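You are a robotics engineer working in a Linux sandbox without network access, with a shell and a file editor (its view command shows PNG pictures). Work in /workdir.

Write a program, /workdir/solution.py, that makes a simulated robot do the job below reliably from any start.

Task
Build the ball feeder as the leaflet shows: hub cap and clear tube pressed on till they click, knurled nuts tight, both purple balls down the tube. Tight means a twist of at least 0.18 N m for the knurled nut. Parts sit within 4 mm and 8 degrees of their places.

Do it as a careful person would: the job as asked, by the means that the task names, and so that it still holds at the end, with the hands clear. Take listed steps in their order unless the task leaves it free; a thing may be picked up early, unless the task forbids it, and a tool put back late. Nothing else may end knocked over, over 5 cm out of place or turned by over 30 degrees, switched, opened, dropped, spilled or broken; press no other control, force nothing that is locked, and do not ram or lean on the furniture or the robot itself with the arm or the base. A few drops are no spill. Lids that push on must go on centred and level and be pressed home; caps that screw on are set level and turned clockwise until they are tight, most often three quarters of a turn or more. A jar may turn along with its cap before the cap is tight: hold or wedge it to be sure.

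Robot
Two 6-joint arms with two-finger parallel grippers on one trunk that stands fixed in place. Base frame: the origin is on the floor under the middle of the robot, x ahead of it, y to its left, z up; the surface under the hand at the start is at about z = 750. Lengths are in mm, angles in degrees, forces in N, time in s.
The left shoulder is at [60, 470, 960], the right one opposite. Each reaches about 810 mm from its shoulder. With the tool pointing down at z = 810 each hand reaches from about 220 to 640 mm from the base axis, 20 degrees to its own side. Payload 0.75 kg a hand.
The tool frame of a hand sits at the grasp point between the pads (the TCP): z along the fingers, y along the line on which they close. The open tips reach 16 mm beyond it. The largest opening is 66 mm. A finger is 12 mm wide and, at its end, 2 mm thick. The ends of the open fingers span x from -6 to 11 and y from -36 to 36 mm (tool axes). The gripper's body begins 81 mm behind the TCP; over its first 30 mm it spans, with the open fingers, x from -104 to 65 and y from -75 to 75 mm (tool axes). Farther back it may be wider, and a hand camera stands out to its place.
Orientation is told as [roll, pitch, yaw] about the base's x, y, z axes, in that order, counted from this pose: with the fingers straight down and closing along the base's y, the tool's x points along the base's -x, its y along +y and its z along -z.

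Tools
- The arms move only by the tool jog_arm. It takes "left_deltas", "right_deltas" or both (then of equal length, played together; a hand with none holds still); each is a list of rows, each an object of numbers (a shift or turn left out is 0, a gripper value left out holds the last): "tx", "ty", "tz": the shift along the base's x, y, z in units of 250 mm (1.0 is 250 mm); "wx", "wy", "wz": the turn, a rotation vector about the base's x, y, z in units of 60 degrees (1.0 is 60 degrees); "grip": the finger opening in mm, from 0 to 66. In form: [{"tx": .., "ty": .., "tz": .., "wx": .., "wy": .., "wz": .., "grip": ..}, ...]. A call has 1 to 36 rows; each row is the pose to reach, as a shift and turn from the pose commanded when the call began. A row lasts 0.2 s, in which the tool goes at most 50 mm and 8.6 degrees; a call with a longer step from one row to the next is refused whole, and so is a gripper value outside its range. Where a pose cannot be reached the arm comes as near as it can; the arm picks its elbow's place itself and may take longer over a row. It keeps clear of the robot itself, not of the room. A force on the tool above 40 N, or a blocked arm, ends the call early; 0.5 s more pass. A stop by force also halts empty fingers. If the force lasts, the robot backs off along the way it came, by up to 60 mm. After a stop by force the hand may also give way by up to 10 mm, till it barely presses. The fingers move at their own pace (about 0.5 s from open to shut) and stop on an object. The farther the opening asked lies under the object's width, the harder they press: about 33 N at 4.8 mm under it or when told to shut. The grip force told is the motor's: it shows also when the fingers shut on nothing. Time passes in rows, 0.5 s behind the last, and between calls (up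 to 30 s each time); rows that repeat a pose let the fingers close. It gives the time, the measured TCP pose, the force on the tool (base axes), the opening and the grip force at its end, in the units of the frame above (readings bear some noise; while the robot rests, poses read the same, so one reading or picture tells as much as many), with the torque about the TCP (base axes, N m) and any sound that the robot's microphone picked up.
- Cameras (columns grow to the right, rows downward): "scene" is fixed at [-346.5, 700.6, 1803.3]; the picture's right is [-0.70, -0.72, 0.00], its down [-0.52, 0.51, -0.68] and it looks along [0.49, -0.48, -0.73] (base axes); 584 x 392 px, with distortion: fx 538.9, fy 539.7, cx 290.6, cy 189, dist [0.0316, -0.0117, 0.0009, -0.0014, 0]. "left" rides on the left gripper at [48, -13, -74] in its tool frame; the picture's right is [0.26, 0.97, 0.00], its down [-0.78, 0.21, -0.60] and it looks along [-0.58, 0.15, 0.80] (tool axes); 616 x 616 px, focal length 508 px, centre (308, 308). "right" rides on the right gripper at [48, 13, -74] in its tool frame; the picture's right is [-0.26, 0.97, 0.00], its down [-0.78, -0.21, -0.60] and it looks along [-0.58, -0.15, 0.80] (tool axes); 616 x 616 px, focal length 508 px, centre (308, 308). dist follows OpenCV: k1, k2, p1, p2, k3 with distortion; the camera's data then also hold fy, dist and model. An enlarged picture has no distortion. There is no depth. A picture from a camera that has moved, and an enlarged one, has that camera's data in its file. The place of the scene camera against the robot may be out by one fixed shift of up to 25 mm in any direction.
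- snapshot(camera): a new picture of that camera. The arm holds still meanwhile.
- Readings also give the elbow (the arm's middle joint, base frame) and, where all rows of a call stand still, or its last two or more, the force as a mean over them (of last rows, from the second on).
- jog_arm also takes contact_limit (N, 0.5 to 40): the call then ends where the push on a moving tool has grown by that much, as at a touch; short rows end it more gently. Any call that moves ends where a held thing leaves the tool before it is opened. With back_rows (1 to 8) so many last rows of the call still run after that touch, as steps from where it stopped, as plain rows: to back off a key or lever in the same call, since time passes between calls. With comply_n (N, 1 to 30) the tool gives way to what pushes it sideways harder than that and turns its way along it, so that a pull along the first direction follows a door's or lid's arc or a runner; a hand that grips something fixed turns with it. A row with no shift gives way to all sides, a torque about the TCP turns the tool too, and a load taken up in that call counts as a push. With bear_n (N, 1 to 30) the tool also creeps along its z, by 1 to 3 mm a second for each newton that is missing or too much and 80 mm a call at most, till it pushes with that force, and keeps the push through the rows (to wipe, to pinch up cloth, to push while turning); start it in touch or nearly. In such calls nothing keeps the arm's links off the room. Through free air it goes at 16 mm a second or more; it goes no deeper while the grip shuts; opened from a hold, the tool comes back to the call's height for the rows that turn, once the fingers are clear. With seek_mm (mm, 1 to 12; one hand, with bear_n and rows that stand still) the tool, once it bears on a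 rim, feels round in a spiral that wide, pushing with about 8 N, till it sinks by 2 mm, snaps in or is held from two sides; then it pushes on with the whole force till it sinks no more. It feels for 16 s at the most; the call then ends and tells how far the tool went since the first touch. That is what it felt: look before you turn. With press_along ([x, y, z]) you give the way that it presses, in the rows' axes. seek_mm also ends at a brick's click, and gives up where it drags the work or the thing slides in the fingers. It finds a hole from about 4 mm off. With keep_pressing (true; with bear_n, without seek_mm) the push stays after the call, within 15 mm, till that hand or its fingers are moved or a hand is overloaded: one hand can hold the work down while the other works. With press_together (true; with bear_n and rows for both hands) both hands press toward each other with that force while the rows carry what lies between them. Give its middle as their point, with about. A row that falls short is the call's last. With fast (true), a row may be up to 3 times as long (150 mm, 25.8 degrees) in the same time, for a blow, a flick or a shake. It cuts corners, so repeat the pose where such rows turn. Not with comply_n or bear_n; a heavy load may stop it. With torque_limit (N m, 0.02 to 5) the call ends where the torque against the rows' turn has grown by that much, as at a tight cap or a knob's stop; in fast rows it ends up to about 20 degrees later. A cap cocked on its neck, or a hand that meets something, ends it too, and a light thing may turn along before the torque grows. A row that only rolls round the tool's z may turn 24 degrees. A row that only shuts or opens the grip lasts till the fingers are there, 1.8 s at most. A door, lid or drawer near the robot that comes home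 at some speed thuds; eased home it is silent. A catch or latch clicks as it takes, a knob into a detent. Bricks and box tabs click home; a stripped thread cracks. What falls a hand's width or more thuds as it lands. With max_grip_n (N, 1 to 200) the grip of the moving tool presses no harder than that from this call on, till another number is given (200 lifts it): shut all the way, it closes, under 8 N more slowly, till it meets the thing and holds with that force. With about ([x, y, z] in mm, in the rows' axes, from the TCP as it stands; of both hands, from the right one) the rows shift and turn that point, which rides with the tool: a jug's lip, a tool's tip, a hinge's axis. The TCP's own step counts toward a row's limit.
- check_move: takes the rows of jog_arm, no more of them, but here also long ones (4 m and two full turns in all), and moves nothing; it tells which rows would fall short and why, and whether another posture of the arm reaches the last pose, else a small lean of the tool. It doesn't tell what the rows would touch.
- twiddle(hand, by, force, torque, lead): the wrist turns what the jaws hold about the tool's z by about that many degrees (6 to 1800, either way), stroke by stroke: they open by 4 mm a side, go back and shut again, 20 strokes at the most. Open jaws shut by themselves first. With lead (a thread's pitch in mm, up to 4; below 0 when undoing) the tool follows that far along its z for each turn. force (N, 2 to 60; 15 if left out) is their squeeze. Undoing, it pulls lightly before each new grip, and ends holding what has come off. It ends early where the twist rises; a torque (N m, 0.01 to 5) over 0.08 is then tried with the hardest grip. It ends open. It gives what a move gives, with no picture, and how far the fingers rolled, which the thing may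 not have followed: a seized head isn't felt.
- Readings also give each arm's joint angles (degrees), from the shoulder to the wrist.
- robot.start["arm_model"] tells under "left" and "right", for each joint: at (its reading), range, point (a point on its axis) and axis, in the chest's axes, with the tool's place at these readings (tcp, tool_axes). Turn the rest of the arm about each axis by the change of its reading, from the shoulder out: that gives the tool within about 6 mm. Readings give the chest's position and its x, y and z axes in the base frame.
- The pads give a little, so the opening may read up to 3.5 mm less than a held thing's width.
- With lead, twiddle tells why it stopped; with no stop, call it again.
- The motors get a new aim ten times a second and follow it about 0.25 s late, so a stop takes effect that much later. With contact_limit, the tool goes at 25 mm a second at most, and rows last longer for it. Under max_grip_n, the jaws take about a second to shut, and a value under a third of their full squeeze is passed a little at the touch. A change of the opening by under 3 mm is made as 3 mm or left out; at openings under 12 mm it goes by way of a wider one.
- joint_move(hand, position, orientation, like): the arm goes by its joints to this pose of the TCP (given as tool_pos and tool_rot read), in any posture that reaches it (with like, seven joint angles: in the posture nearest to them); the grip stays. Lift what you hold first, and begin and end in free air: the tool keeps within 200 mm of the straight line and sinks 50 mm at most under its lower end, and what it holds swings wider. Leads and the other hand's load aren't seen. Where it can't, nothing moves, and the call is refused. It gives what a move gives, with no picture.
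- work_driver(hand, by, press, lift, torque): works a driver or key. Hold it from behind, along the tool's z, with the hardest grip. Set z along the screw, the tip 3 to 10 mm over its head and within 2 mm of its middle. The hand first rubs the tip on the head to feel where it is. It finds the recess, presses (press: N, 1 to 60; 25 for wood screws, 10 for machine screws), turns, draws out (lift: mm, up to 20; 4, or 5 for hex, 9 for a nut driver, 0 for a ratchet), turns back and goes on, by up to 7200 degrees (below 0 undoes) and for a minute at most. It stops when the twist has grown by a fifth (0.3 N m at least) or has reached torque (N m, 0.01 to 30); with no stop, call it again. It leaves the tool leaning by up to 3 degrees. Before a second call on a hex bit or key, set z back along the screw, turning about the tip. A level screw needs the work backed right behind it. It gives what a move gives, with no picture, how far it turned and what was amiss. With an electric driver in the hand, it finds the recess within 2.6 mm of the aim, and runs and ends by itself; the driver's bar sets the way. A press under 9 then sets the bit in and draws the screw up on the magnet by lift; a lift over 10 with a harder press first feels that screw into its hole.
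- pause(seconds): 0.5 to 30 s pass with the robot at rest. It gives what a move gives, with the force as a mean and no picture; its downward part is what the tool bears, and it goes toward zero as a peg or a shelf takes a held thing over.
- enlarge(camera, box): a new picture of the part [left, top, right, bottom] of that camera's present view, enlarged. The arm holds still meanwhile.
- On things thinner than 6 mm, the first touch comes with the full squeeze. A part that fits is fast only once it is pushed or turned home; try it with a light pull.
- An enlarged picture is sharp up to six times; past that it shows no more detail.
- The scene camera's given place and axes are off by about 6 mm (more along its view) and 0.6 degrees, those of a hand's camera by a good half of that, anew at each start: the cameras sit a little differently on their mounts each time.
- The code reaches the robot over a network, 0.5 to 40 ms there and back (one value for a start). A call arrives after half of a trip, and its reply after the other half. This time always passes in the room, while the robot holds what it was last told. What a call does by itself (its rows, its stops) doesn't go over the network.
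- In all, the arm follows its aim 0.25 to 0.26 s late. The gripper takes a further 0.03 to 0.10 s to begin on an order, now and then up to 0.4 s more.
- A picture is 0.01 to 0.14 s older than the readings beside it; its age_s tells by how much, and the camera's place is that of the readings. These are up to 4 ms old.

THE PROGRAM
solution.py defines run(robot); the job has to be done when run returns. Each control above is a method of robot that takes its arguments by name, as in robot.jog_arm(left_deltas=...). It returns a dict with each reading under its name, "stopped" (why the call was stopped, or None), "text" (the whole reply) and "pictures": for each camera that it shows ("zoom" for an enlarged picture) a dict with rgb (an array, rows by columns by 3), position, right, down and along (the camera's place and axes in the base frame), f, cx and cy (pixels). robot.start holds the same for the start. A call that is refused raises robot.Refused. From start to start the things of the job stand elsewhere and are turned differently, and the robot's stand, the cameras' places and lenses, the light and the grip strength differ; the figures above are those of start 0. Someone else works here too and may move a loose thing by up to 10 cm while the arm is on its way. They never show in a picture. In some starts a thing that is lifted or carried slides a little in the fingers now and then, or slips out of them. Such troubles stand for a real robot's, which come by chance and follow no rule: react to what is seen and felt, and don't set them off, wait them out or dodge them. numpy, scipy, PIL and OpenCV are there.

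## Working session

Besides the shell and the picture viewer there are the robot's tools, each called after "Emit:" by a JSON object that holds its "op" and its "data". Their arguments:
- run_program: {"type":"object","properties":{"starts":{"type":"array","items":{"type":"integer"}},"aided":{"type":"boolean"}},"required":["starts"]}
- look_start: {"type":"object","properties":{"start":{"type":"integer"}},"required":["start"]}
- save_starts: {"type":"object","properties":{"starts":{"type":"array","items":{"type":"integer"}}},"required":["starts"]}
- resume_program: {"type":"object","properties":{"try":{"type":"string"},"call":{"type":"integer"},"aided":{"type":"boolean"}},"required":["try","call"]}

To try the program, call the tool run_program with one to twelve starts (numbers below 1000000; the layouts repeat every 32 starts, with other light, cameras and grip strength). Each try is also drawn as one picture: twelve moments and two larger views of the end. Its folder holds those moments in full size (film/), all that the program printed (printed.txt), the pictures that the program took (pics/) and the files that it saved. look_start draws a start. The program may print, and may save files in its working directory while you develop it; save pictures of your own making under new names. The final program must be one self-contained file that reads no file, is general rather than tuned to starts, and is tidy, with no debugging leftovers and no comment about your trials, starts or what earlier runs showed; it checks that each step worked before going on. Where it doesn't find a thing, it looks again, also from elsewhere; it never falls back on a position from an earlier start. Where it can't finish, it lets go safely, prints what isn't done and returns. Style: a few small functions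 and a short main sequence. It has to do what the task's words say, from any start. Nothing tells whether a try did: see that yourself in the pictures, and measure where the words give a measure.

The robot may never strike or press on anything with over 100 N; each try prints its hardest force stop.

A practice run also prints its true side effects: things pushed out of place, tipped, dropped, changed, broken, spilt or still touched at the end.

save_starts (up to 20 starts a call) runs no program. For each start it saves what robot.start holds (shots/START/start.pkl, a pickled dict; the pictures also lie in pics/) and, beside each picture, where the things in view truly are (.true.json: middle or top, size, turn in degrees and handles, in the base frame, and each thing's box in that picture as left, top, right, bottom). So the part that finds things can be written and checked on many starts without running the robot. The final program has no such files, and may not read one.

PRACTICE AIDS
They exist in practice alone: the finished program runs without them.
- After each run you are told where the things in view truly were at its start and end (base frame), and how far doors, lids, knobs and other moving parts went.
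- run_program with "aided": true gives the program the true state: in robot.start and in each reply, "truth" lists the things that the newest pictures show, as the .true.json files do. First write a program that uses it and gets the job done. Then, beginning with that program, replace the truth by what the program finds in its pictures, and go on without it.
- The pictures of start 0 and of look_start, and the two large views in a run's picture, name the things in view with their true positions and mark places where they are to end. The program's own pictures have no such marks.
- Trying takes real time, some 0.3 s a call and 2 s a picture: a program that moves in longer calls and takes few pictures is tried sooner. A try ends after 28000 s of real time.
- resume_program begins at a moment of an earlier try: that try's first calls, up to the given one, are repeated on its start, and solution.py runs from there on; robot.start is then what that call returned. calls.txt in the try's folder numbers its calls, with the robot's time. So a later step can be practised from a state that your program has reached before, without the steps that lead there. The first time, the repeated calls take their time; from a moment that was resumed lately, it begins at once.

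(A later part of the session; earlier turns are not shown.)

```bash
cd /workdir; ls; wc -l src/*.py; cat src/a_geometry.py src/b_models.py
```

```text
dev
pics
runs
shots
solution.py
src
src_ctx4
start0
tmp
  168 src/a_geometry.py
  110 src/b_models.py
  242 src/c_view.py
  140 src/cc_find.py
  237 src/d_arm.py
  232 src/e_bench.py
  125 src/f_plan.py
  201 src/g_handle.py
   71 src/h_mount.py
   99 src/i_nut.py
   24 src/j_main.py
 1649 total
"""Builds the ball feeder as its leaflet shows.

Lengths are in mm, angles in degrees. Poses are 4x4 matrices in the bench frame: its origin is
on the mat under the middle of the feeder's base, and its axes run along the mat's grid.
The hand cameras calibrate each arm on that grid and find the parts by colour and outline.
"""
from copy import copy
from itertools import product

import cv2
import numpy as np
from numpy.linalg import inv, norm
from scipy.optimize import least_squares
from scipy.spatial import ConvexHull
from scipy.spatial.transform import Rotation

cv2.setNumThreads(1)


class Trouble(Exception):
    """A step did not work out."""


class Resisted(Trouble):
    """A turn met its torque limit."""


# ---------------------------------------------------------------- poses and solids

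def pose(shift=(0, 0, 0), turn=(0, 0, 0)):
    T = np.eye(4)
    T[:3, :3] = Rotation.from_rotvec(turn, degrees=True).as_matrix()
    T[:3, 3] = shift
    return T


def spin(angle):
    return pose(turn=(0, 0, angle))


def above(T, height):
    return pose((0, 0, height)) @ T


def moved(T, step):
    """T shifted by step[:3] and turned about its own origin by step[3:]."""
    U = pose(T[:3, 3] + step[:3], step[3:])
    U[:3, :3] = U[:3, :3] @ T[:3, :3]
    return U


def offset(A, B):
    """The step that moves B onto A."""
    turn = Rotation.from_matrix(A[..., :3, :3] @ np.swapaxes(B[..., :3, :3], -1, -2))
    return np.concatenate([A[..., :3, 3] - B[..., :3, 3], turn.as_rotvec(degrees=True)], -1)


def carry(T, points):
    return np.asarray(points) @ T[:3, :3].T + T[:3, 3]


def unit(v):
    return v / norm(v, axis=-1, keepdims=True)


def dot(a, b):
    return (a * b).sum(-1)


def lean(T):
    """The angle between the z axis of T and the vertical."""
    return np.degrees(np.arccos(np.clip(T[..., 2, 2], -1, 1)))


class Solid:
    """A convex solid. Each row of edges is a point, its tangent and the two faces' normals."""

    def __init__(self, corners, pitch=1.5):
        corners = np.array(corners, float)
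        hull = ConvexHull(corners)
        faces, edges = hull.equations, []
        for i, (triangle, neighbours) in enumerate(zip(hull.simplices, hull.neighbors)):
            for k, j in enumerate(neighbours):
                if j > i and faces[i, :3] @ faces[j, :3] < .9999:
                    a, b = corners[np.delete(triangle, k)]
                    n = int(norm(b - a) / pitch) + 1
                    frame = np.r_[unit(b - a), faces[i, :3], faces[j, :3]]
                    edges += [np.r_[a + (b - a) * (m + .5) / n, frame] for m in range(n)]
        self.corners, self.edges = corners[hull.vertices], np.array(edges)
        self.faces = np.unique(faces.round(5), axis=0)
        self.triangles = corners[hull.simplices]
        self.low, self.high = corners.min(0), corners.max(0)


def box(x0, x1, y0, y1, z0, z1, bevel=0, pitch=1.5):
    low, high = np.array([x0, y0, z0]), np.array([x1, y1, z1])
    return Solid([np.where(side, high, low) - (2 * side - 1) * bevel * (1 - axis)
                  for side in map(np.array, np.ndindex(2, 2, 2)) for axis in np.eye(3)], pitch)


def lathe(profile, x=0, y=0, sides=24):
    angles = np.arange(sides) * 2 * np.pi / sides
    return Solid([(x + r * np.cos(a), y + r * np.sin(a), z) for r, z in profile for a in angles])


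def hole(radius, z, x=0, y=0):
    """The edge points of a round hole in an upward face."""
    a = np.linspace(0, 2 * np.pi, max(16, int(radius * 4)), endpoint=False)
    c, s, o = np.cos(a), np.sin(a), 0 * a
    return np.c_[x + radius * c, y + radius * s, z + o, -s, c, o, o, o, o + 1, o, o, o + 1]


class Shape:
    """A few solids and holes in the frame of one thing."""

    def __init__(self, solids, holes=()):
        self.solids = solids
        self.edges = np.vstack([s.edges for s in solids] + list(holes))
        self.is_hole = np.arange(len(self.edges)) >= sum(len(s.edges) for s in solids)
        self.corners = np.vstack([s.corners for s in solids])
        self.low, self.high = self.corners.min(0), self.corners.max(0)
        self.middle, self.radius = (self.low + self.high) / 2, norm(self.high - self.low) / 2

    def hides(self, eye, points, swell=-.15):
        """Which of the points lie behind the shape as seen from the eye."""
        hidden = np.zeros(len(points), bool)
        for solid in self.solids:
            normals, levels = solid.faces[:, :3], solid.faces[:, 3] - swell
            a, b = normals @ eye + levels, points @ normals.T + levels
            near = np.flatnonzero(~(b[:, a > 0] > 0).any(1))
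            b = b[near]
            t = a / np.where(a == b, 1e-9, a - b)
            enter = np.where(a > 0, t, 0).max(1)
            leave = np.where((a <= 0) & (b > 0), t, 1).min(1)
            hidden[near[enter < leave]] = True
        return hidden

    def outline(self, eye):
        """The edges that the eye sees: points, tangents, the silhouette's normals, and hole flags."""
        points, tangents, first, second = np.split(self.edges, 4, axis=1)
        sight = eye - points
        a, b = dot(sight, first) > 0, dot(sight, second) > 0
        crease = a & b & ((dot(first, second) < .5) | self.is_hole)
        keep = np.flatnonzero((a != b) | crease)
        keep = keep[~self.hides(eye, points[keep])]
        out = unit(np.cross(sight[keep], tangents[keep]))
        out *= (np.sign(dot(out, (first + second)[keep])) * (a != b)[keep])[:, None]
        return points[keep], tangents[keep], out, self.is_hole[keep]

    def distance(self, points, reach=30.):
        """How near the nearest point comes to the shape; reach if none comes that near."""
        points = points[((points > self.low - reach) & (points < self.high + reach)).all(1)]
        for solid in self.solids:
            near = points[((points > solid.low - reach) & (points < solid.high + reach)).all(1)]
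            if len(near):
                reach = min(reach, (near @ solid.faces[:, :3].T + solid.faces[:, 3]).max(1).min())
        return reach

    def skin(self, pitch):
        """Points spread over the whole surface."""
        points = []
        for a, b, c in np.vstack([s.triangles for s in self.solids]):
            n = int(max(norm(b - a), norm(c - a), norm(c - b)) / pitch * 1.5) + 1
            i, j = np.tril_indices(n + 1)
            points.append(a + np.outer(i - j, b - a) / n + np.outer(j, c - a) / n)
        points = np.vstack([self.corners] + points)
        return points[np.unique(np.floor(points / pitch), axis=0, return_index=True)[1]]


# ---------------------------------------------------------------- the kit and the gripper

POSTS = [(32, 62), (32, -62)]
MAT = np.array([(-175, -340), (75, 340)])
TABLE_LEVEL = -7
GRID = 20

SLAB = Shape([box(-62, 62, -80, 80, 0, 18, .5)])
BASE = Shape(
    [*SLAB.solids, box(-14, 14, 30.6, 41.7, 18, 43.5, .3), box(-14, 14, -19, -10.6, 18, 43.5, .3),
     box(-14, -10.7, -10.6, 30.6, 18, 25.5), box(10.7, 14, -10.6, 30.6, 18, 25.5),
     box(-58.5, 14.6, -54, -51.4, 18, 21), box(-58.5, 14.6, -22.8, -20.2, 18, 21),
     box(-58.5, -55.9, -54, -20.2, 18, 21), box(12, 14.6, -54, -20.2, 18, 21)]
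    + [lathe([(8, 18), (8, 51)], *post) for post in POSTS]
    + [lathe([(3, 51), (3, 97.8), (1.8, 99)], *post, 16) for post in POSTS])
SERVO = Shape([box(-20, 20, -10, 10, 0, 36, 1), box(-27, 27, -9, 9, 26, 28.5, .2),
               lathe([(9, 36), (9, 39)], 10), box(5.5, 14.5, -4.5, 4.5, 39, 55, .4),
               lathe([(2.5, 55), (2.5, 74.8), (1.3, 76)], 10, 0, 16),
               box(-17, -11, -4, 4, 36, 37.4)])
CHUTE = Shape([Solid([(x, y, z) for x in xs for y, z in ((-33, 0), (33, 0), (-33, a), (33, b))])
               for xs, a, b in (((-13.5, -10.7), 16, 28), ((10.7, 13.5), 16, 28),
                                ((-10.7, 10.7), 5, 18.7))])
SHELF = Shape([box(-72, 72, -20, 20, 0, 5, .3)], [hole(3.6, 5, x) for x in (-62, 62)])
WHEEL = Shape([lathe([(46, 0), (46, 18)], sides=64), lathe([(9.5, 18), (9.5, 29.2), (8.7, 30)])],
              [hole(3, 30)] + [hole(10.5, 18, *c) for c in ((32, 0), (0, 32), (-32, 0), (0, -32))])
CAP = Shape([lathe([(9, 0), (9, 12), (7, 14)])])
BRIDGE = Shape([box(-72, 72, -17, 17, 20.5, 27.5, .3),
                lathe([(16.5, 27.5), (16.5, 34.3), (15.8, 35)], sides=32)]
               + [lathe([(8, 0), (8, 20.5)], x) for x in (-62, 62)],
               [hole(13.5, 35), hole(3.55, 27.5, -62), hole(3.55, 27.5, 62)])
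NUT = Shape([lathe([(13, 5), (13, 13.2), (12.2, 14)], sides=32), lathe([(5.4, 0), (5.4, 5)])],
            [hole(3.3, 14)])
TUBE = Shape([lathe([(13, 0), (13, 52)], sides=32)])
BALL = Shape([lathe([(9.5 * np.sin(a), 9.5 - 9.5 * np.cos(a)) for a in np.linspace(.1, 3.04, 11)])])
# What is fixed to the work board (the ball tray, the shelf's two rests) and the leaflet behind it.
FITTINGS = Shape([box(-130, -94, 208, 297, 0, 8, pitch=99)]
                 + [box(10, 60, y - 4, y + 4, 0, 8, pitch=99) for y in (-255, -185)]
                 + [Solid([(x, y, z) for y in (-245, 185)
                           for x, z in ((82, -7), (278, 262), (330, -7))], 99)])

FINGERS_DOWN = np.diag([-1., 1, -1, 1])
PAD = np.array([3.3, 0, 12])
FINGER_TIP = [(-1.65, 0, 16.1), (8.33, 0, 16.1), (-1.65, 1.9, 16.1), (8.33, 1.9, 16.1),
              (-17.2, 4.25, -28), (19, 4.25, -28), (-20, 21.3, -28), (17.1, 21.3, -28)]
FINGER_ROOT = FINGER_TIP[4:] + [(x, y, z) for x in (-28, 28) for y in (6, 28) for z in (-46, -74)]


def finger(side, corners):
    return Solid(np.array(corners) * (1, side, 1), 1.)


FINGERS = {side: Shape([finger(side, FINGER_TIP), finger(side, FINGER_ROOT)]) for side in (-1, 1)}
FINGER_SKIN = {side: shape.skin(3) for side, shape in FINGERS.items()}
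PALM = Shape([box(*size, pitch=99) for size in (
    (-22, 30, -75, 75, -101, -74), (30, 66, -25, 25, -96, -71), (-112, -20, -25, 25, -140, -96),
    (-40, 40, -40, 40, -240, -101))])
PALM_SKIN = PALM.skin(9)
HAND_POINTS = np.vstack([PALM.corners] + [(FINGERS[1].skin(18) + (0, 33, 0)) * (1, k, 1) for k in (-1, 1)])


def hand_skin(gap):
    """Points on the gripper's fingers, in the tool frame."""
    return np.vstack([FINGER_SKIN[side] + (0, side * gap / 2, 0) for side in (-1, 1)])



def spins(step):
    return np.array([spin(angle) for angle in range(0, 360, step)])


class Kind:
    """One sort of part: its looks, the turns that leave it alike, its ways to lie and to be gripped.

    A grip is a point for the pads, the yaws of the closing line in the part's frame, and a width.
    """

    def __init__(self, name, shape, colour, symmetry, grips, rolls=(0,), marks=(), stands=()):
        self.name, self.shape, self.colour, self.symmetry = name, shape, colour, symmetry
        self.skin, self.round, self.marks = shape.skin(4), len(symmetry) > 4, marks
        self.postures = [pose(turn=(roll, 0, 0)) for roll in rolls]
        self.chances = [1] + [.93] * (len(rolls) - 1)
        self.stands = [np.eye(4)] + [pose(turn=(roll, 0, 0)) for roll in stands]
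        grips = [(pose(point) @ hand_pose(yaw, tilt) @ pose(-PAD), width, cost)
                 for point, yaws, width, cost in grips for yaw in yaws for tilt in range(-180, 180, 5)]
        self.grips, self.widths, self.grip_costs = map(np.array, zip(*grips))


def hand_pose(yaw, tilt=0):
    """Fingers down, the camera looking toward yaw; a tilt points the fingers that way too."""
    return spin(yaw) @ pose(turn=(0, -tilt, 0)) @ FINGERS_DOWN


ROUND = spins(10)
END_FOR_END = pose((0, 0, 52), (180, 0, 0))
KINDS = {kind.name: kind for kind in [
    Kind("wheel", WHEEL, "yellow", spins(90), [((0, 0, 26), range(0, 90, 10), 19, 0)]),
    Kind("servo", SERVO, "black", spins(360),
         [((x, 0, 29), (0, 180), 20, 0) for x in (0, 8)] + [((10, 0, 48), (0, 90, 180, 270), 9, 1)],
         (0, 90, -90), [("white", (-14, 0, 37.4)), ("brass", (10, 0, 50))]),
    Kind("chute", CHUTE, "red", spins(360), [((0, y, 13), (90, 270), 27, -y / 20) for y in (0, -12)]),
    Kind("shelf", SHELF, "white", spins(180),
         [((x, 0, 2.5), (0,), 40, abs(x) / 40) for x in (-50, -20, 0, 20, 50)]),
    Kind("bridge", BRIDGE, "blue", spins(180),
         [((x, 0, 25.5), (0,), 34, abs(x) / 40) for x in (-45, -25, 0, 25, 45)]),
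    Kind("cap", CAP, "red", ROUND, [((0, 0, 9), (0,), 18, 0)], (0, 40, 90, 180)),
    Kind("nut", NUT, "brass", ROUND, [((0, 0, 10), (0,), 26, 0)]),
    Kind("ball", BALL, "purple", ROUND, [((0, 0, 9.5), (0,), 19, 0)]),
    Kind("tube", TUBE, "haze", np.r_[ROUND, END_FOR_END @ ROUND],
         [((0, 0, z), (0,), 26, 0) for z in (30, 40)], (90, 0), stands=(90,))]}
```

```bash
cd /workdir; cat src/c_view.py src/cc_find.py
```

```text
# ---------------------------------------------------------------- pictures

MAT_COLOUR = np.array([-.45, 0, -.15])
# Bounds on log(red / green), log(blue / green) and log(brightness / the mat's brightness).
COLOURS = {
    "wood": [(.04, .33, -.6, -.14, -.2, 9)],
    "red": [(.6, 9, -.5, .3, -9, 9)],
    "white": [(-.15, .12, -.14, .15, .4, 9)],
    "yellow": [(-.05, .3, -9, -.7, -.7, 9)],
    "blue": [(-9, -.2, .25, 9, -9, 9)],
    "brass": [(-.35, .36, -9, -.6, -9, 9)],
    "purple": [(.12, 9, .35, 9, -9, 9)],
    "grey": [(-.25, .4, -.55, .3, -9, .25)],
    "haze": [(-.27, .3, -.5, .15, -.4, 9)],
    "black": [(-.25, .25, -.13, .3, -9, -.1), (-9, .1, .2, 9, -9, 9), (-.3, .36, -9, -.45, -9, 9),
              (-.33, .25, -.3, .3, -9, -.7)],
}


def blur(image, sigma):
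    return cv2.GaussianBlur(image.astype(np.float32), (0, 0), sigma)


def sample(image, uv, border=cv2.BORDER_REPLICATE):
    flat = uv.astype(np.float32).reshape(-1, uv.shape[-2], 2)
    values = cv2.remap(image, flat, None, cv2.INTER_LINEAR, borderMode=border)
    return values.reshape(uv.shape[:-1] + image.shape[2:])


class View:
    """One picture of a hand camera, the camera's pose T, and the shapes that ride in front of it."""

    def __init__(self, picture, mat_tone=None):
        self.rgb, self.f = np.asarray(picture["rgb"]), picture["f"]
        self.centre = np.array([picture["cx"], picture["cy"]]) - .5
        self.size = np.array(self.rgb.shape[1::-1])
        self.given = pose(picture["position"])
        axes = np.array([picture["right"], picture["down"], picture["along"]]).T
        self.given[:3, :3] = Rotation.from_matrix(axes).as_matrix()
        self.T, self.fingers = np.eye(4), []
        r, g, b = cv2.split(blur(self.rgb, 2) + 3)
        self.mat = (g > 1.2 * r) & (g > 1.02 * b) & (b > .85 * r) & (g > 18)
        self.tones = blur(np.sqrt(self.rgb + 8.), .7)
        self.mat_tone, self.masks = mat_tone, {}
        if mat_tone is None or self.mat.mean() > .1:
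            greens = self.rgb[self.mat] if self.mat.any() else self.rgb[0]
            self.mat_tone = np.log(np.median(greens, axis=0) + 4)

    @property
    def eye(self):
        return self.T[:3, 3]

    def project(self, points):
        c = (points - self.eye) @ self.T[:3, :3]
        return c[..., :2] / np.maximum(c[..., 2:], 1) * self.f + self.centre

    def rays(self, uv):
        return np.c_[(uv - self.centre) / self.f, np.ones(len(uv))]

    def ground(self, uv, level=0):
        d = self.rays(uv) @ self.T[:3, :3].T
        return self.eye + d * (level - self.eye[2]) / np.minimum(d[:, 2:], -.01)

    def shows(self, points, others=(), margin=-.15):
        """Which points are in the picture and not behind a finger or one of the other shapes."""
        uv = self.project(points)
        seen = ((uv > 4) & (uv < self.size - 5)).all(1)
        for shape, T in [(s, self.T @ T) for s, T in self.fingers] + list(others):
            back = inv(T)
            swell = max(margin, .8) if shape in FINGERS.values() else margin
            seen[seen] = ~shape.hides(carry(back, self.eye), carry(back, points[seen]), swell)
        return seen

    def unhidden(self):
        """For every third pixel, whether it looks past the fingers."""
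        if "fingers" not in self.masks:
            uv = np.stack(np.meshgrid(*[np.arange(1., n, 3) for n in self.size]), -1)
            far = carry(self.T, 200 * self.rays(uv.reshape(-1, 2)))
            self.masks["fingers"] = self.shows(far).reshape(uv.shape[:2])
        return self.masks["fingers"]

    def mask(self, colour):
        """How well each pixel has the colour, from 0 to 255."""
        if colour not in self.masks:
            shift = (MAT_COLOUR - self.mat_tone).astype(np.float32)
            r, g, b = cv2.split(np.log(blur(self.rgb, 1) + 4) + shift)
            features = r - g, b - g, np.maximum(np.maximum(r, g), b)
            depth = np.max([np.min([np.minimum(x - low, high - x) for x, low, high in
                                    zip(features, bounds[::2], bounds[1::2])], 0)
                            for bounds in COLOURS[colour]], 0)
            self.masks[colour] = (np.clip(.5 + depth / .1, 0, 1) * 255).astype(np.uint8)
        return self.masks[colour]

    def contrast(self, shape, T, colour, shifts, others=(), band=2.):
        """For each shift of the shape, the sum round its silhouette of colour inside less outside."""
        points, uv, normals, silhouette, _ = self.outline(shape, T, others)
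        stride = len(points) // 250 + 1
        points, uv, normals = (x[silhouette][::stride] for x in (points, uv, normals))
        mm = normals * self.f / norm(points - self.eye, axis=1)[:, None]
        back = inv(T) @ self.T
        outer = ~shape.hides(back[:3, 3], carry(back, 999 * self.rays(uv + mm)))
        if not outer.any():
            return np.zeros(len(shifts)), 0
        uv = self.project(points[outer] + shifts[:, None])
        inside, outside = (sample(self.mask(colour), uv + k * band * mm[outer]) / 255 for k in (-1, 1))
        return (inside - outside).sum(1) * stride, outer.sum() * stride

    def outline(self, shape, T, others=()):
        """Visible edge points, their pixels and normals, and which are silhouette, or that or a hole."""
        points, tangents, out, holes = shape.outline(carry(inv(T), self.eye))
        points, tangents, out = carry(T, points), tangents @ T[:3, :3].T, out @ T[:3, :3].T
        seen = self.shows(points, others)
        points, tangents, out = points[seen], tangents[seen], out[seen]
        uv = self.project(points)
        normals = unit(self.project(points + .1 * tangents) - uv + 1e-9)[:, ::-1] * (-1, 1)
        normals[dot(self.project(points + out) - uv, normals) < 0] *= -1
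        return points, uv, normals, out.any(1), out.any(1) | holes[seen]

    def find_edges(self, uv, normals, width):
        """How far along each normal the best edge lies within the width, and how strong it is."""
        steps = np.arange(-width - 1, width + 1.1, .5)
        across = uv[:, None] + steps[:, None] * normals[:, None]
        along = normals[:, None, ::-1] * (1.5, -1.5)
        profile = sum(sample(self.tones, across + k * along) for k in (-1, 0, 1)) / 3
        slope, steps = norm(profile[:, 2:] - profile[:, :-2], axis=2), steps[2:-2]
        left, mid, right = slope[:, :-2], slope[:, 1:-1], slope[:, 2:]
        peaks = mid * (mid >= right) * (mid > left)
        best = np.arange(len(uv)), np.argmax(peaks * np.exp(-(steps / width) ** 2), 1)
        bend = np.minimum(left[best] - 2 * mid[best] + right[best], -1e-6)
        return steps[best[1]] + np.clip(.25 * (left[best] - right[best]) / bend, -.5, .5), peaks[best]

    def grid_lines(self):
        """Points on the mat's lines, their normals, and the number of the piece of line each is on."""
        zoom = min(self.f / 500, 2) ** .7
        s = 1.1 * zoom
        x = np.arange(-int(4 * s), int(4 * s) + 1, dtype=np.float32)
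        g0 = np.exp(-x * x / 2 / s ** 2)
        g0 /= g0.sum()
        g1, g2 = x * g0 / s ** 2, (x * x / s ** 2 - 1) * g0 / s ** 2
        g2 -= g0 * g2.sum()
        light = np.log(self.rgb.mean(2, dtype=np.float32) + 12)
        gx, gy, xx, yy, xy = (cv2.sepFilter2D(light, -1, a, b) for a, b in
                              ((g1, g0), (g0, g1), (g2, g0), (g0, g2), (g1, g1)))
        ridge = np.maximum(np.hypot((xx - yy) / 2, xy) - (xx + yy) / 2, 1e-6)
        a, b = blur((yy - xx) * ridge, 2.5 * zoom), blur(-2 * xy * ridge, 2.5 * zoom)
        angle = np.arctan2(b, a) / 2
        shift = (gx * np.cos(angle) + gy * np.sin(angle)) / ridge
        on = (cv2.erode(self.mat.astype(np.uint8), np.ones((5, 5))) > 0) & (ridge * s * s > .02)
        on &= (np.abs(shift) < .6) & (np.hypot(a, b) > .6 * blur(ridge ** 2, 2.5 * zoom))
        on[:3] = on[-3:] = on[:, :3] = on[:, -3:] = False
        pieces = cv2.connectedComponents(on.astype(np.uint8))[1][on]
        normals = np.c_[np.cos(angle[on]), np.sin(angle[on])]
        uv = np.argwhere(on)[:, ::-1] + normals * shift[on][:, None]
        long = np.bincount(pieces)[pieces] >= 6
        return uv[long], normals[long], pieces[long]


def line_axes(view, T, uv, normals):
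    """For each line point, the axis that stays constant along it, and whether it runs with the grid."""
    planes = unit(np.cross(view.rays(uv), np.c_[normals[:, ::-1] * (-1, 1), 0 * uv[:, 0]]))
    slant = np.abs(planes @ T[:3, :3].T)[:, :2]
    return slant.argmax(1), slant.min(1) < .07


def rough_camera(view, lines):
    """The camera's pose from the grid alone, up to whole grid steps, starting some degrees off."""
    uv, normals, pieces = lines
    rays, T = view.rays(uv), view.T.copy()
    numbers, counts = np.unique(pieces, return_counts=True)
    planes = np.array([np.linalg.svd(rays[pieces == n], full_matrices=False)[2][2] for n in numbers])
    for scale in (.15, .1, .07, .05, .03, .02, .01, .01, .005):
        turned = planes @ T[:3, :3].T
        axes = np.eye(3)[np.abs(turned[:, :2]).argmin(1)]
        error, J = dot(turned, axes), np.cross(turned, axes)
        JW = J.T * np.minimum(counts, 40) ** 2 / (1 + (error / scale) ** 2) ** 2
        T = moved(T, np.r_[0, 0, 0, -np.degrees(np.linalg.solve(JW @ J + np.eye(3), JW @ error))])
    axis, straight = line_axes(view, T, uv, normals)
    d = rays @ T[:3, :3].T
    slope = -d[np.arange(len(d)), axis] / d[:, 2]
    weight = straight * (d[:, 2] / norm(d, axis=1)) ** 2
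    heights = T[2, 3] + np.arange(-60, 60, .5)
    waves = np.array([np.exp(2j * np.pi / GRID * np.outer(heights, slope[axis == k])) @ weight[axis == k]
                      for k in (0, 1)])
    best = np.abs(waves).sum(0).argmax()
    phase = -np.angle(waves[:, best]) * GRID / 2 / np.pi
    T[:3, 3] = np.r_[phase + np.round((T[:2, 3] - phase) / GRID) * GRID, heights[best]]
    return T


def fix_camera(view, lines, guess, doubt):
    """The camera's pose on the grid near the guess, with its information matrix; None if unclear."""
    uv, normals, _ = lines
    axis, straight = line_axes(view, guess, uv, normals)
    rays, axis, T = view.rays(uv[straight]), axis[straight], guess
    if len(rays) < 150:
        return None
    each, prior = np.arange(len(rays)), np.diag(np.repeat(doubt, 3) ** -2.)
    for scale in (4, 3, 2, 1.5, 1, .7, .5, .4):
        d = rays @ T[:3, :3].T
        reach = T[2, 3] / np.maximum(-d[:, 2], .05)
        error = (T[axis, 3] + reach * d[each, axis] + GRID / 2) % GRID - GRID / 2
        slope = np.eye(3)[axis]
        slope[:, 2] = d[each, axis] / np.maximum(-d[:, 2], .05)
        pixel = reach * norm(slope, axis=1) / view.f
        miss = error / np.maximum(1, 1.5 * pixel)
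        J = np.c_[slope, np.radians(np.cross(d * reach[:, None], slope))]
        JW = J.T * np.minimum(pixel, .3 / pixel) / (1 + (miss / scale) ** 2) ** 2
        T = moved(T, -np.linalg.solve(JW @ J + prior, JW @ error + prior @ offset(T, guess)))
    return (T, JW @ J) if np.mean(np.abs(miss) < .7) > .65 else None


def fit(views, shape, guess, doubt, widths=(3, 2, 1.5, 1, .7), others=(), pivot=None, riders=()):
    """Fits the shape's edges to the views. Gives the pose, and the share of its outline that was met.

    The doubts say how far it may have shifted and turned about the pivot; the widths (mm) how far
    edges are sought. Riders are further shapes, posed in its frame.
    """
    first = frame = pose(carry(guess, shape.middle) if pivot is None else pivot)
    T, prior, met = guess, np.diag(np.array(doubt, float) ** -2), np.zeros(1)
    for width in widths:
        H, b, met = prior.copy(), -prior @ offset(frame, first), [np.zeros(1)]
        group = [(shape, T)] + [(rider, T @ U) for rider, U in riders]
        for view, k in product(views, range(len(group))):
            points, uv, normals, _, bold = view.outline(*group[k], [*others, *group[:k], *group[k + 1:]])
            if len(points) < 5:
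                continue
            depth = (points - view.eye) @ view.T[:3, 2]
            pixel = np.median(depth) / view.f
            span = np.clip(round(width / pixel), 2, 24)
            error, strength = view.find_edges(uv, normals, span)
            slope = np.c_[normals, -dot(normals, uv - view.centre) / view.f] @ view.T[:3, :3].T
            slope *= view.f / depth[:, None]
            J = np.c_[slope, np.radians(np.cross(points - frame[:3, 3], slope))]
            weight = np.clip(strength / .35, 0, 1) ** 2 / (1 + (3 * error / span) ** 2) ** 2
            JW = J.T * weight * np.where(bold, 1, .5) / (1 + (.25 / pixel) ** 2)
            H, b = H + JW @ J, b + JW @ error
            met.append(((np.abs(error) < max(1, .35 / pixel)) & (strength > .15))[bold])
        frame = moved(frame, np.linalg.solve(H, b))
        T = frame @ inv(first) @ guess
    return T, np.concatenate(met).mean()



# ---------------------------------------------------------------- finding the parts

WORK_AREA = np.array([(-188, -440), (105, 500)])
FOUND, SUSPECT, CLEAR = .45, .22, .65  # scores of a fit


def floor_under(points):
    """The height of the mat or the table under each point."""
    on_mat = ((points[..., :2] > MAT[0]) & (points[..., :2] < MAT[1])).all(-1)
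    return np.where(on_mat, 0, TABLE_LEVEL)


def resting(shape, turn, spot):
    """The pose of the shape, turned so, with its middle over the spot and lying on the bench."""
    T = pose(np.r_[spot[:2], 0]) @ turn @ pose(-shape.middle)
    return above(T, floor_under(np.asarray(spot)) - carry(T, shape.corners)[:, 2].min())


def patch(reach, step, heights=(0,)):
    """Shifts that cover a square."""
    steps = np.arange(-reach, reach + .01, step)
    return np.array([(x, y, z) for x in steps for y in steps for z in heights])


def best_views(views, shape, T, others, count):
    """The views that show most of the shape, and show it largest."""
    points = carry(T, shape.corners[::len(shape.corners) // 24 + 1])
    worth = [view.shows(points, others).mean() ** 3 / norm(points[0] - view.eye) for view in views]
    return [views[i] for i in np.argsort(worth)[::-1][:count] if worth[i] >= .05 * max(worth)]


def climb(views, kind, T, others, steps=(3, 2.5, 2, 1.5)):
    """Shifts and turns the pose so that its silhouette parts the kind's colour from the rest."""
    turning = not kind.round or 10 < lean(T) < 170
    for step in steps:
        middle, options = carry(T, kind.shape.middle), []
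        shifts = patch(2 * step, step * 2 / 3, np.arange(-2, 3) * step * .8)
        for angle in np.array([0, -1, 1] if turning else [0]) * 60 * step / kind.shape.radius:
            U = pose(middle) @ spin(angle) @ pose(-middle) @ T
            worth = agreement(views, kind, U, others, shifts, step) - .003 * np.abs(shifts[:, 2])
            options.append((worth.max(), pose(shifts[worth.argmax()]) @ U))
        T = max(options, key=lambda option: option[0])[1]
    return T


def agreement(views, kind, T, others, shifts=np.zeros((1, 3)), band=2.):
    """Up to 1 for each shift: how well the silhouette has the colour inside and none outside."""
    sums = [view.contrast(kind.shape, T, kind.colour, shifts, others, band) for view in views]
    return sum(total for total, _ in sums) / (sum(count for _, count in sums) + kind.shape.radius)


def polish(views, kind, T, others, doubt=(5, 5, 4, 6, 6, 8), widths=(3, 2, 1.5, 1, .7), pivot=None):
    """Fits the edges; the score is high when colours and edges all agree with the pose."""
    T, met = fit(views, kind.shape, T, doubt, widths, others, pivot)
    return np.sqrt(met * max(agreement(views, kind, T, others)[0], 0)), T


def refine(views, kind, T, others, doubt):
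    """Polishes a pose that is nearly right, or else some millimetres off."""
    results = [polish(views, kind, T, others, doubt)]
    if results[0][0] < CLEAR:
        results.append(polish(views, kind, climb(views, kind, T, others), others, doubt))
    return max(results, key=lambda result: result[0])


class Search:
    """Looks for one kind of part in some views, among other things that are known."""

    def __init__(self, views, kind, others):
        self.views, self.kind, self.others = views, kind, others
        self.votes = {view: self.vote(view) for view in views}
        inward = kind.shape.middle - kind.skin
        self.points = (kind.skin + unit(inward + 1e-6))[::len(kind.skin) // 120 + 1]

    def vote(self, view):
        """For every third pixel 1 if it has the colour, -1 if not, 0 if it shows something known."""
        mask = cv2.morphologyEx(view.mask(self.kind.colour), cv2.MORPH_OPEN, np.ones((3, 3)))
        votes = (mask[1::3, 1::3] / np.float32(127.5) - 1) * view.unhidden()
        uv = np.argwhere(votes > 0)[:, ::-1] * 3. + 1
        level = 0 if self.kind.colour in ("haze", "black", "brass") else 12
        ground = view.ground(uv, level)
        votes[votes > 0] *= view.shows(ground, self.others, 2) & (ground[:, 0] > WORK_AREA[0, 0] - level)
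        return votes

    def support(self, views, points):
        """From -1 to 1: how much the views agree that these groups of points have the colour."""
        votes = np.array([sample(self.votes[view], (view.project(points) - 1) / 3, cv2.BORDER_CONSTANT)
                          for view in views])
        return votes.sum((0, -1)) / (np.abs(votes).sum((0, -1)) + .3 * points.shape[-2])

    def spots(self):
        """The middles of the patches on the bench that have the colour and a fitting size."""
        size = np.sort(self.kind.shape.high - self.kind.shape.low)
        x, y = np.meshgrid(*[np.arange(low, high, 4.) for low, high in WORK_AREA.T])
        points = np.stack([x, y, 0 * x], -1)
        points[..., 2] = floor_under(points) + .6 * size[0]
        agreed = blur(self.support(self.views, points.reshape(-1, 1, 3)).reshape(x.shape), 1) > .15
        count, labels = cv2.connectedComponents(agreed.astype(np.uint8))
        patches = sorted((points[labels == k] for k in range(1, count)), key=len, reverse=True)
        return [p.mean(0) for p in patches if .15 < 16 * len(p) / size[1] / size[2] < 3][:8]

    def guesses(self, views, posture, spot):
        """The likeliest few poses in this posture near the spot."""
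        kind, upright = self.kind, abs(posture[2, 2]) > .99
        shifts = patch(9 + kind.shape.radius // 8 * 3, 3)
        poses = [resting(kind.shape, spin(yaw) @ posture, spot)
                 for yaw in range(0, 360 // len(kind.symmetry) if upright else 360, 10)]
        worth = np.array([self.support(views, carry(T, self.points) + shifts[:, None]) for T in poses])
        best = worth.max(1)
        peaks = [i for i in np.argsort(-best) if best[i] >= max(best[i - 1], best[(i + 1) % len(best)])]
        return [climb(views, kind, pose(shifts[worth[i].argmax()]) @ poses[i], self.others)
                for i in (range(len(poses)) if len(poses) < 10 else peaks[:3]) if best[i] > best.max() - .25]

    def examine(self, spot):
        """The best score and pose of such a part near the spot."""
        kind, shape, results = self.kind, self.kind.shape, [(0, None)]
        views = best_views(self.views, shape, resting(shape, np.eye(4), spot), self.others, 4)
        for posture, chance in zip(kind.postures, kind.chances):
            for T in self.guesses(views, posture, spot):
                score, T = polish(views, kind, T, self.others)
                body = carry(T, (kind.skin + shape.middle) / 2)
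                free = all(other.distance(carry(inv(U), body), 1) > -2 for other, U in self.others)
                if free and body[:, 0].mean() > WORK_AREA[0, 0]:
                    results.append((score * chance * marked(views, kind, T), T))
        return max(results, key=lambda result: result[0])

    def finds(self):
        """Scores and poses of all that looks like such a part, the best first."""
        results = [self.examine(spot) for spot in self.spots()]
        return sorted((result for result in results if result[0] > 0), key=lambda result: -result[0])


def marked(views, kind, T):
    """Near 1 if the spots of other colours that the kind bears are where the pose puts them."""
    seen = [sample(view.mask(colour), view.project(carry(T, [point])))[0] / 255
            for view in views for colour, point in kind.marks
            if view.shows(carry(T, [point]))[0]]
    return .7 + .45 * np.mean(seen) if seen else 1
```

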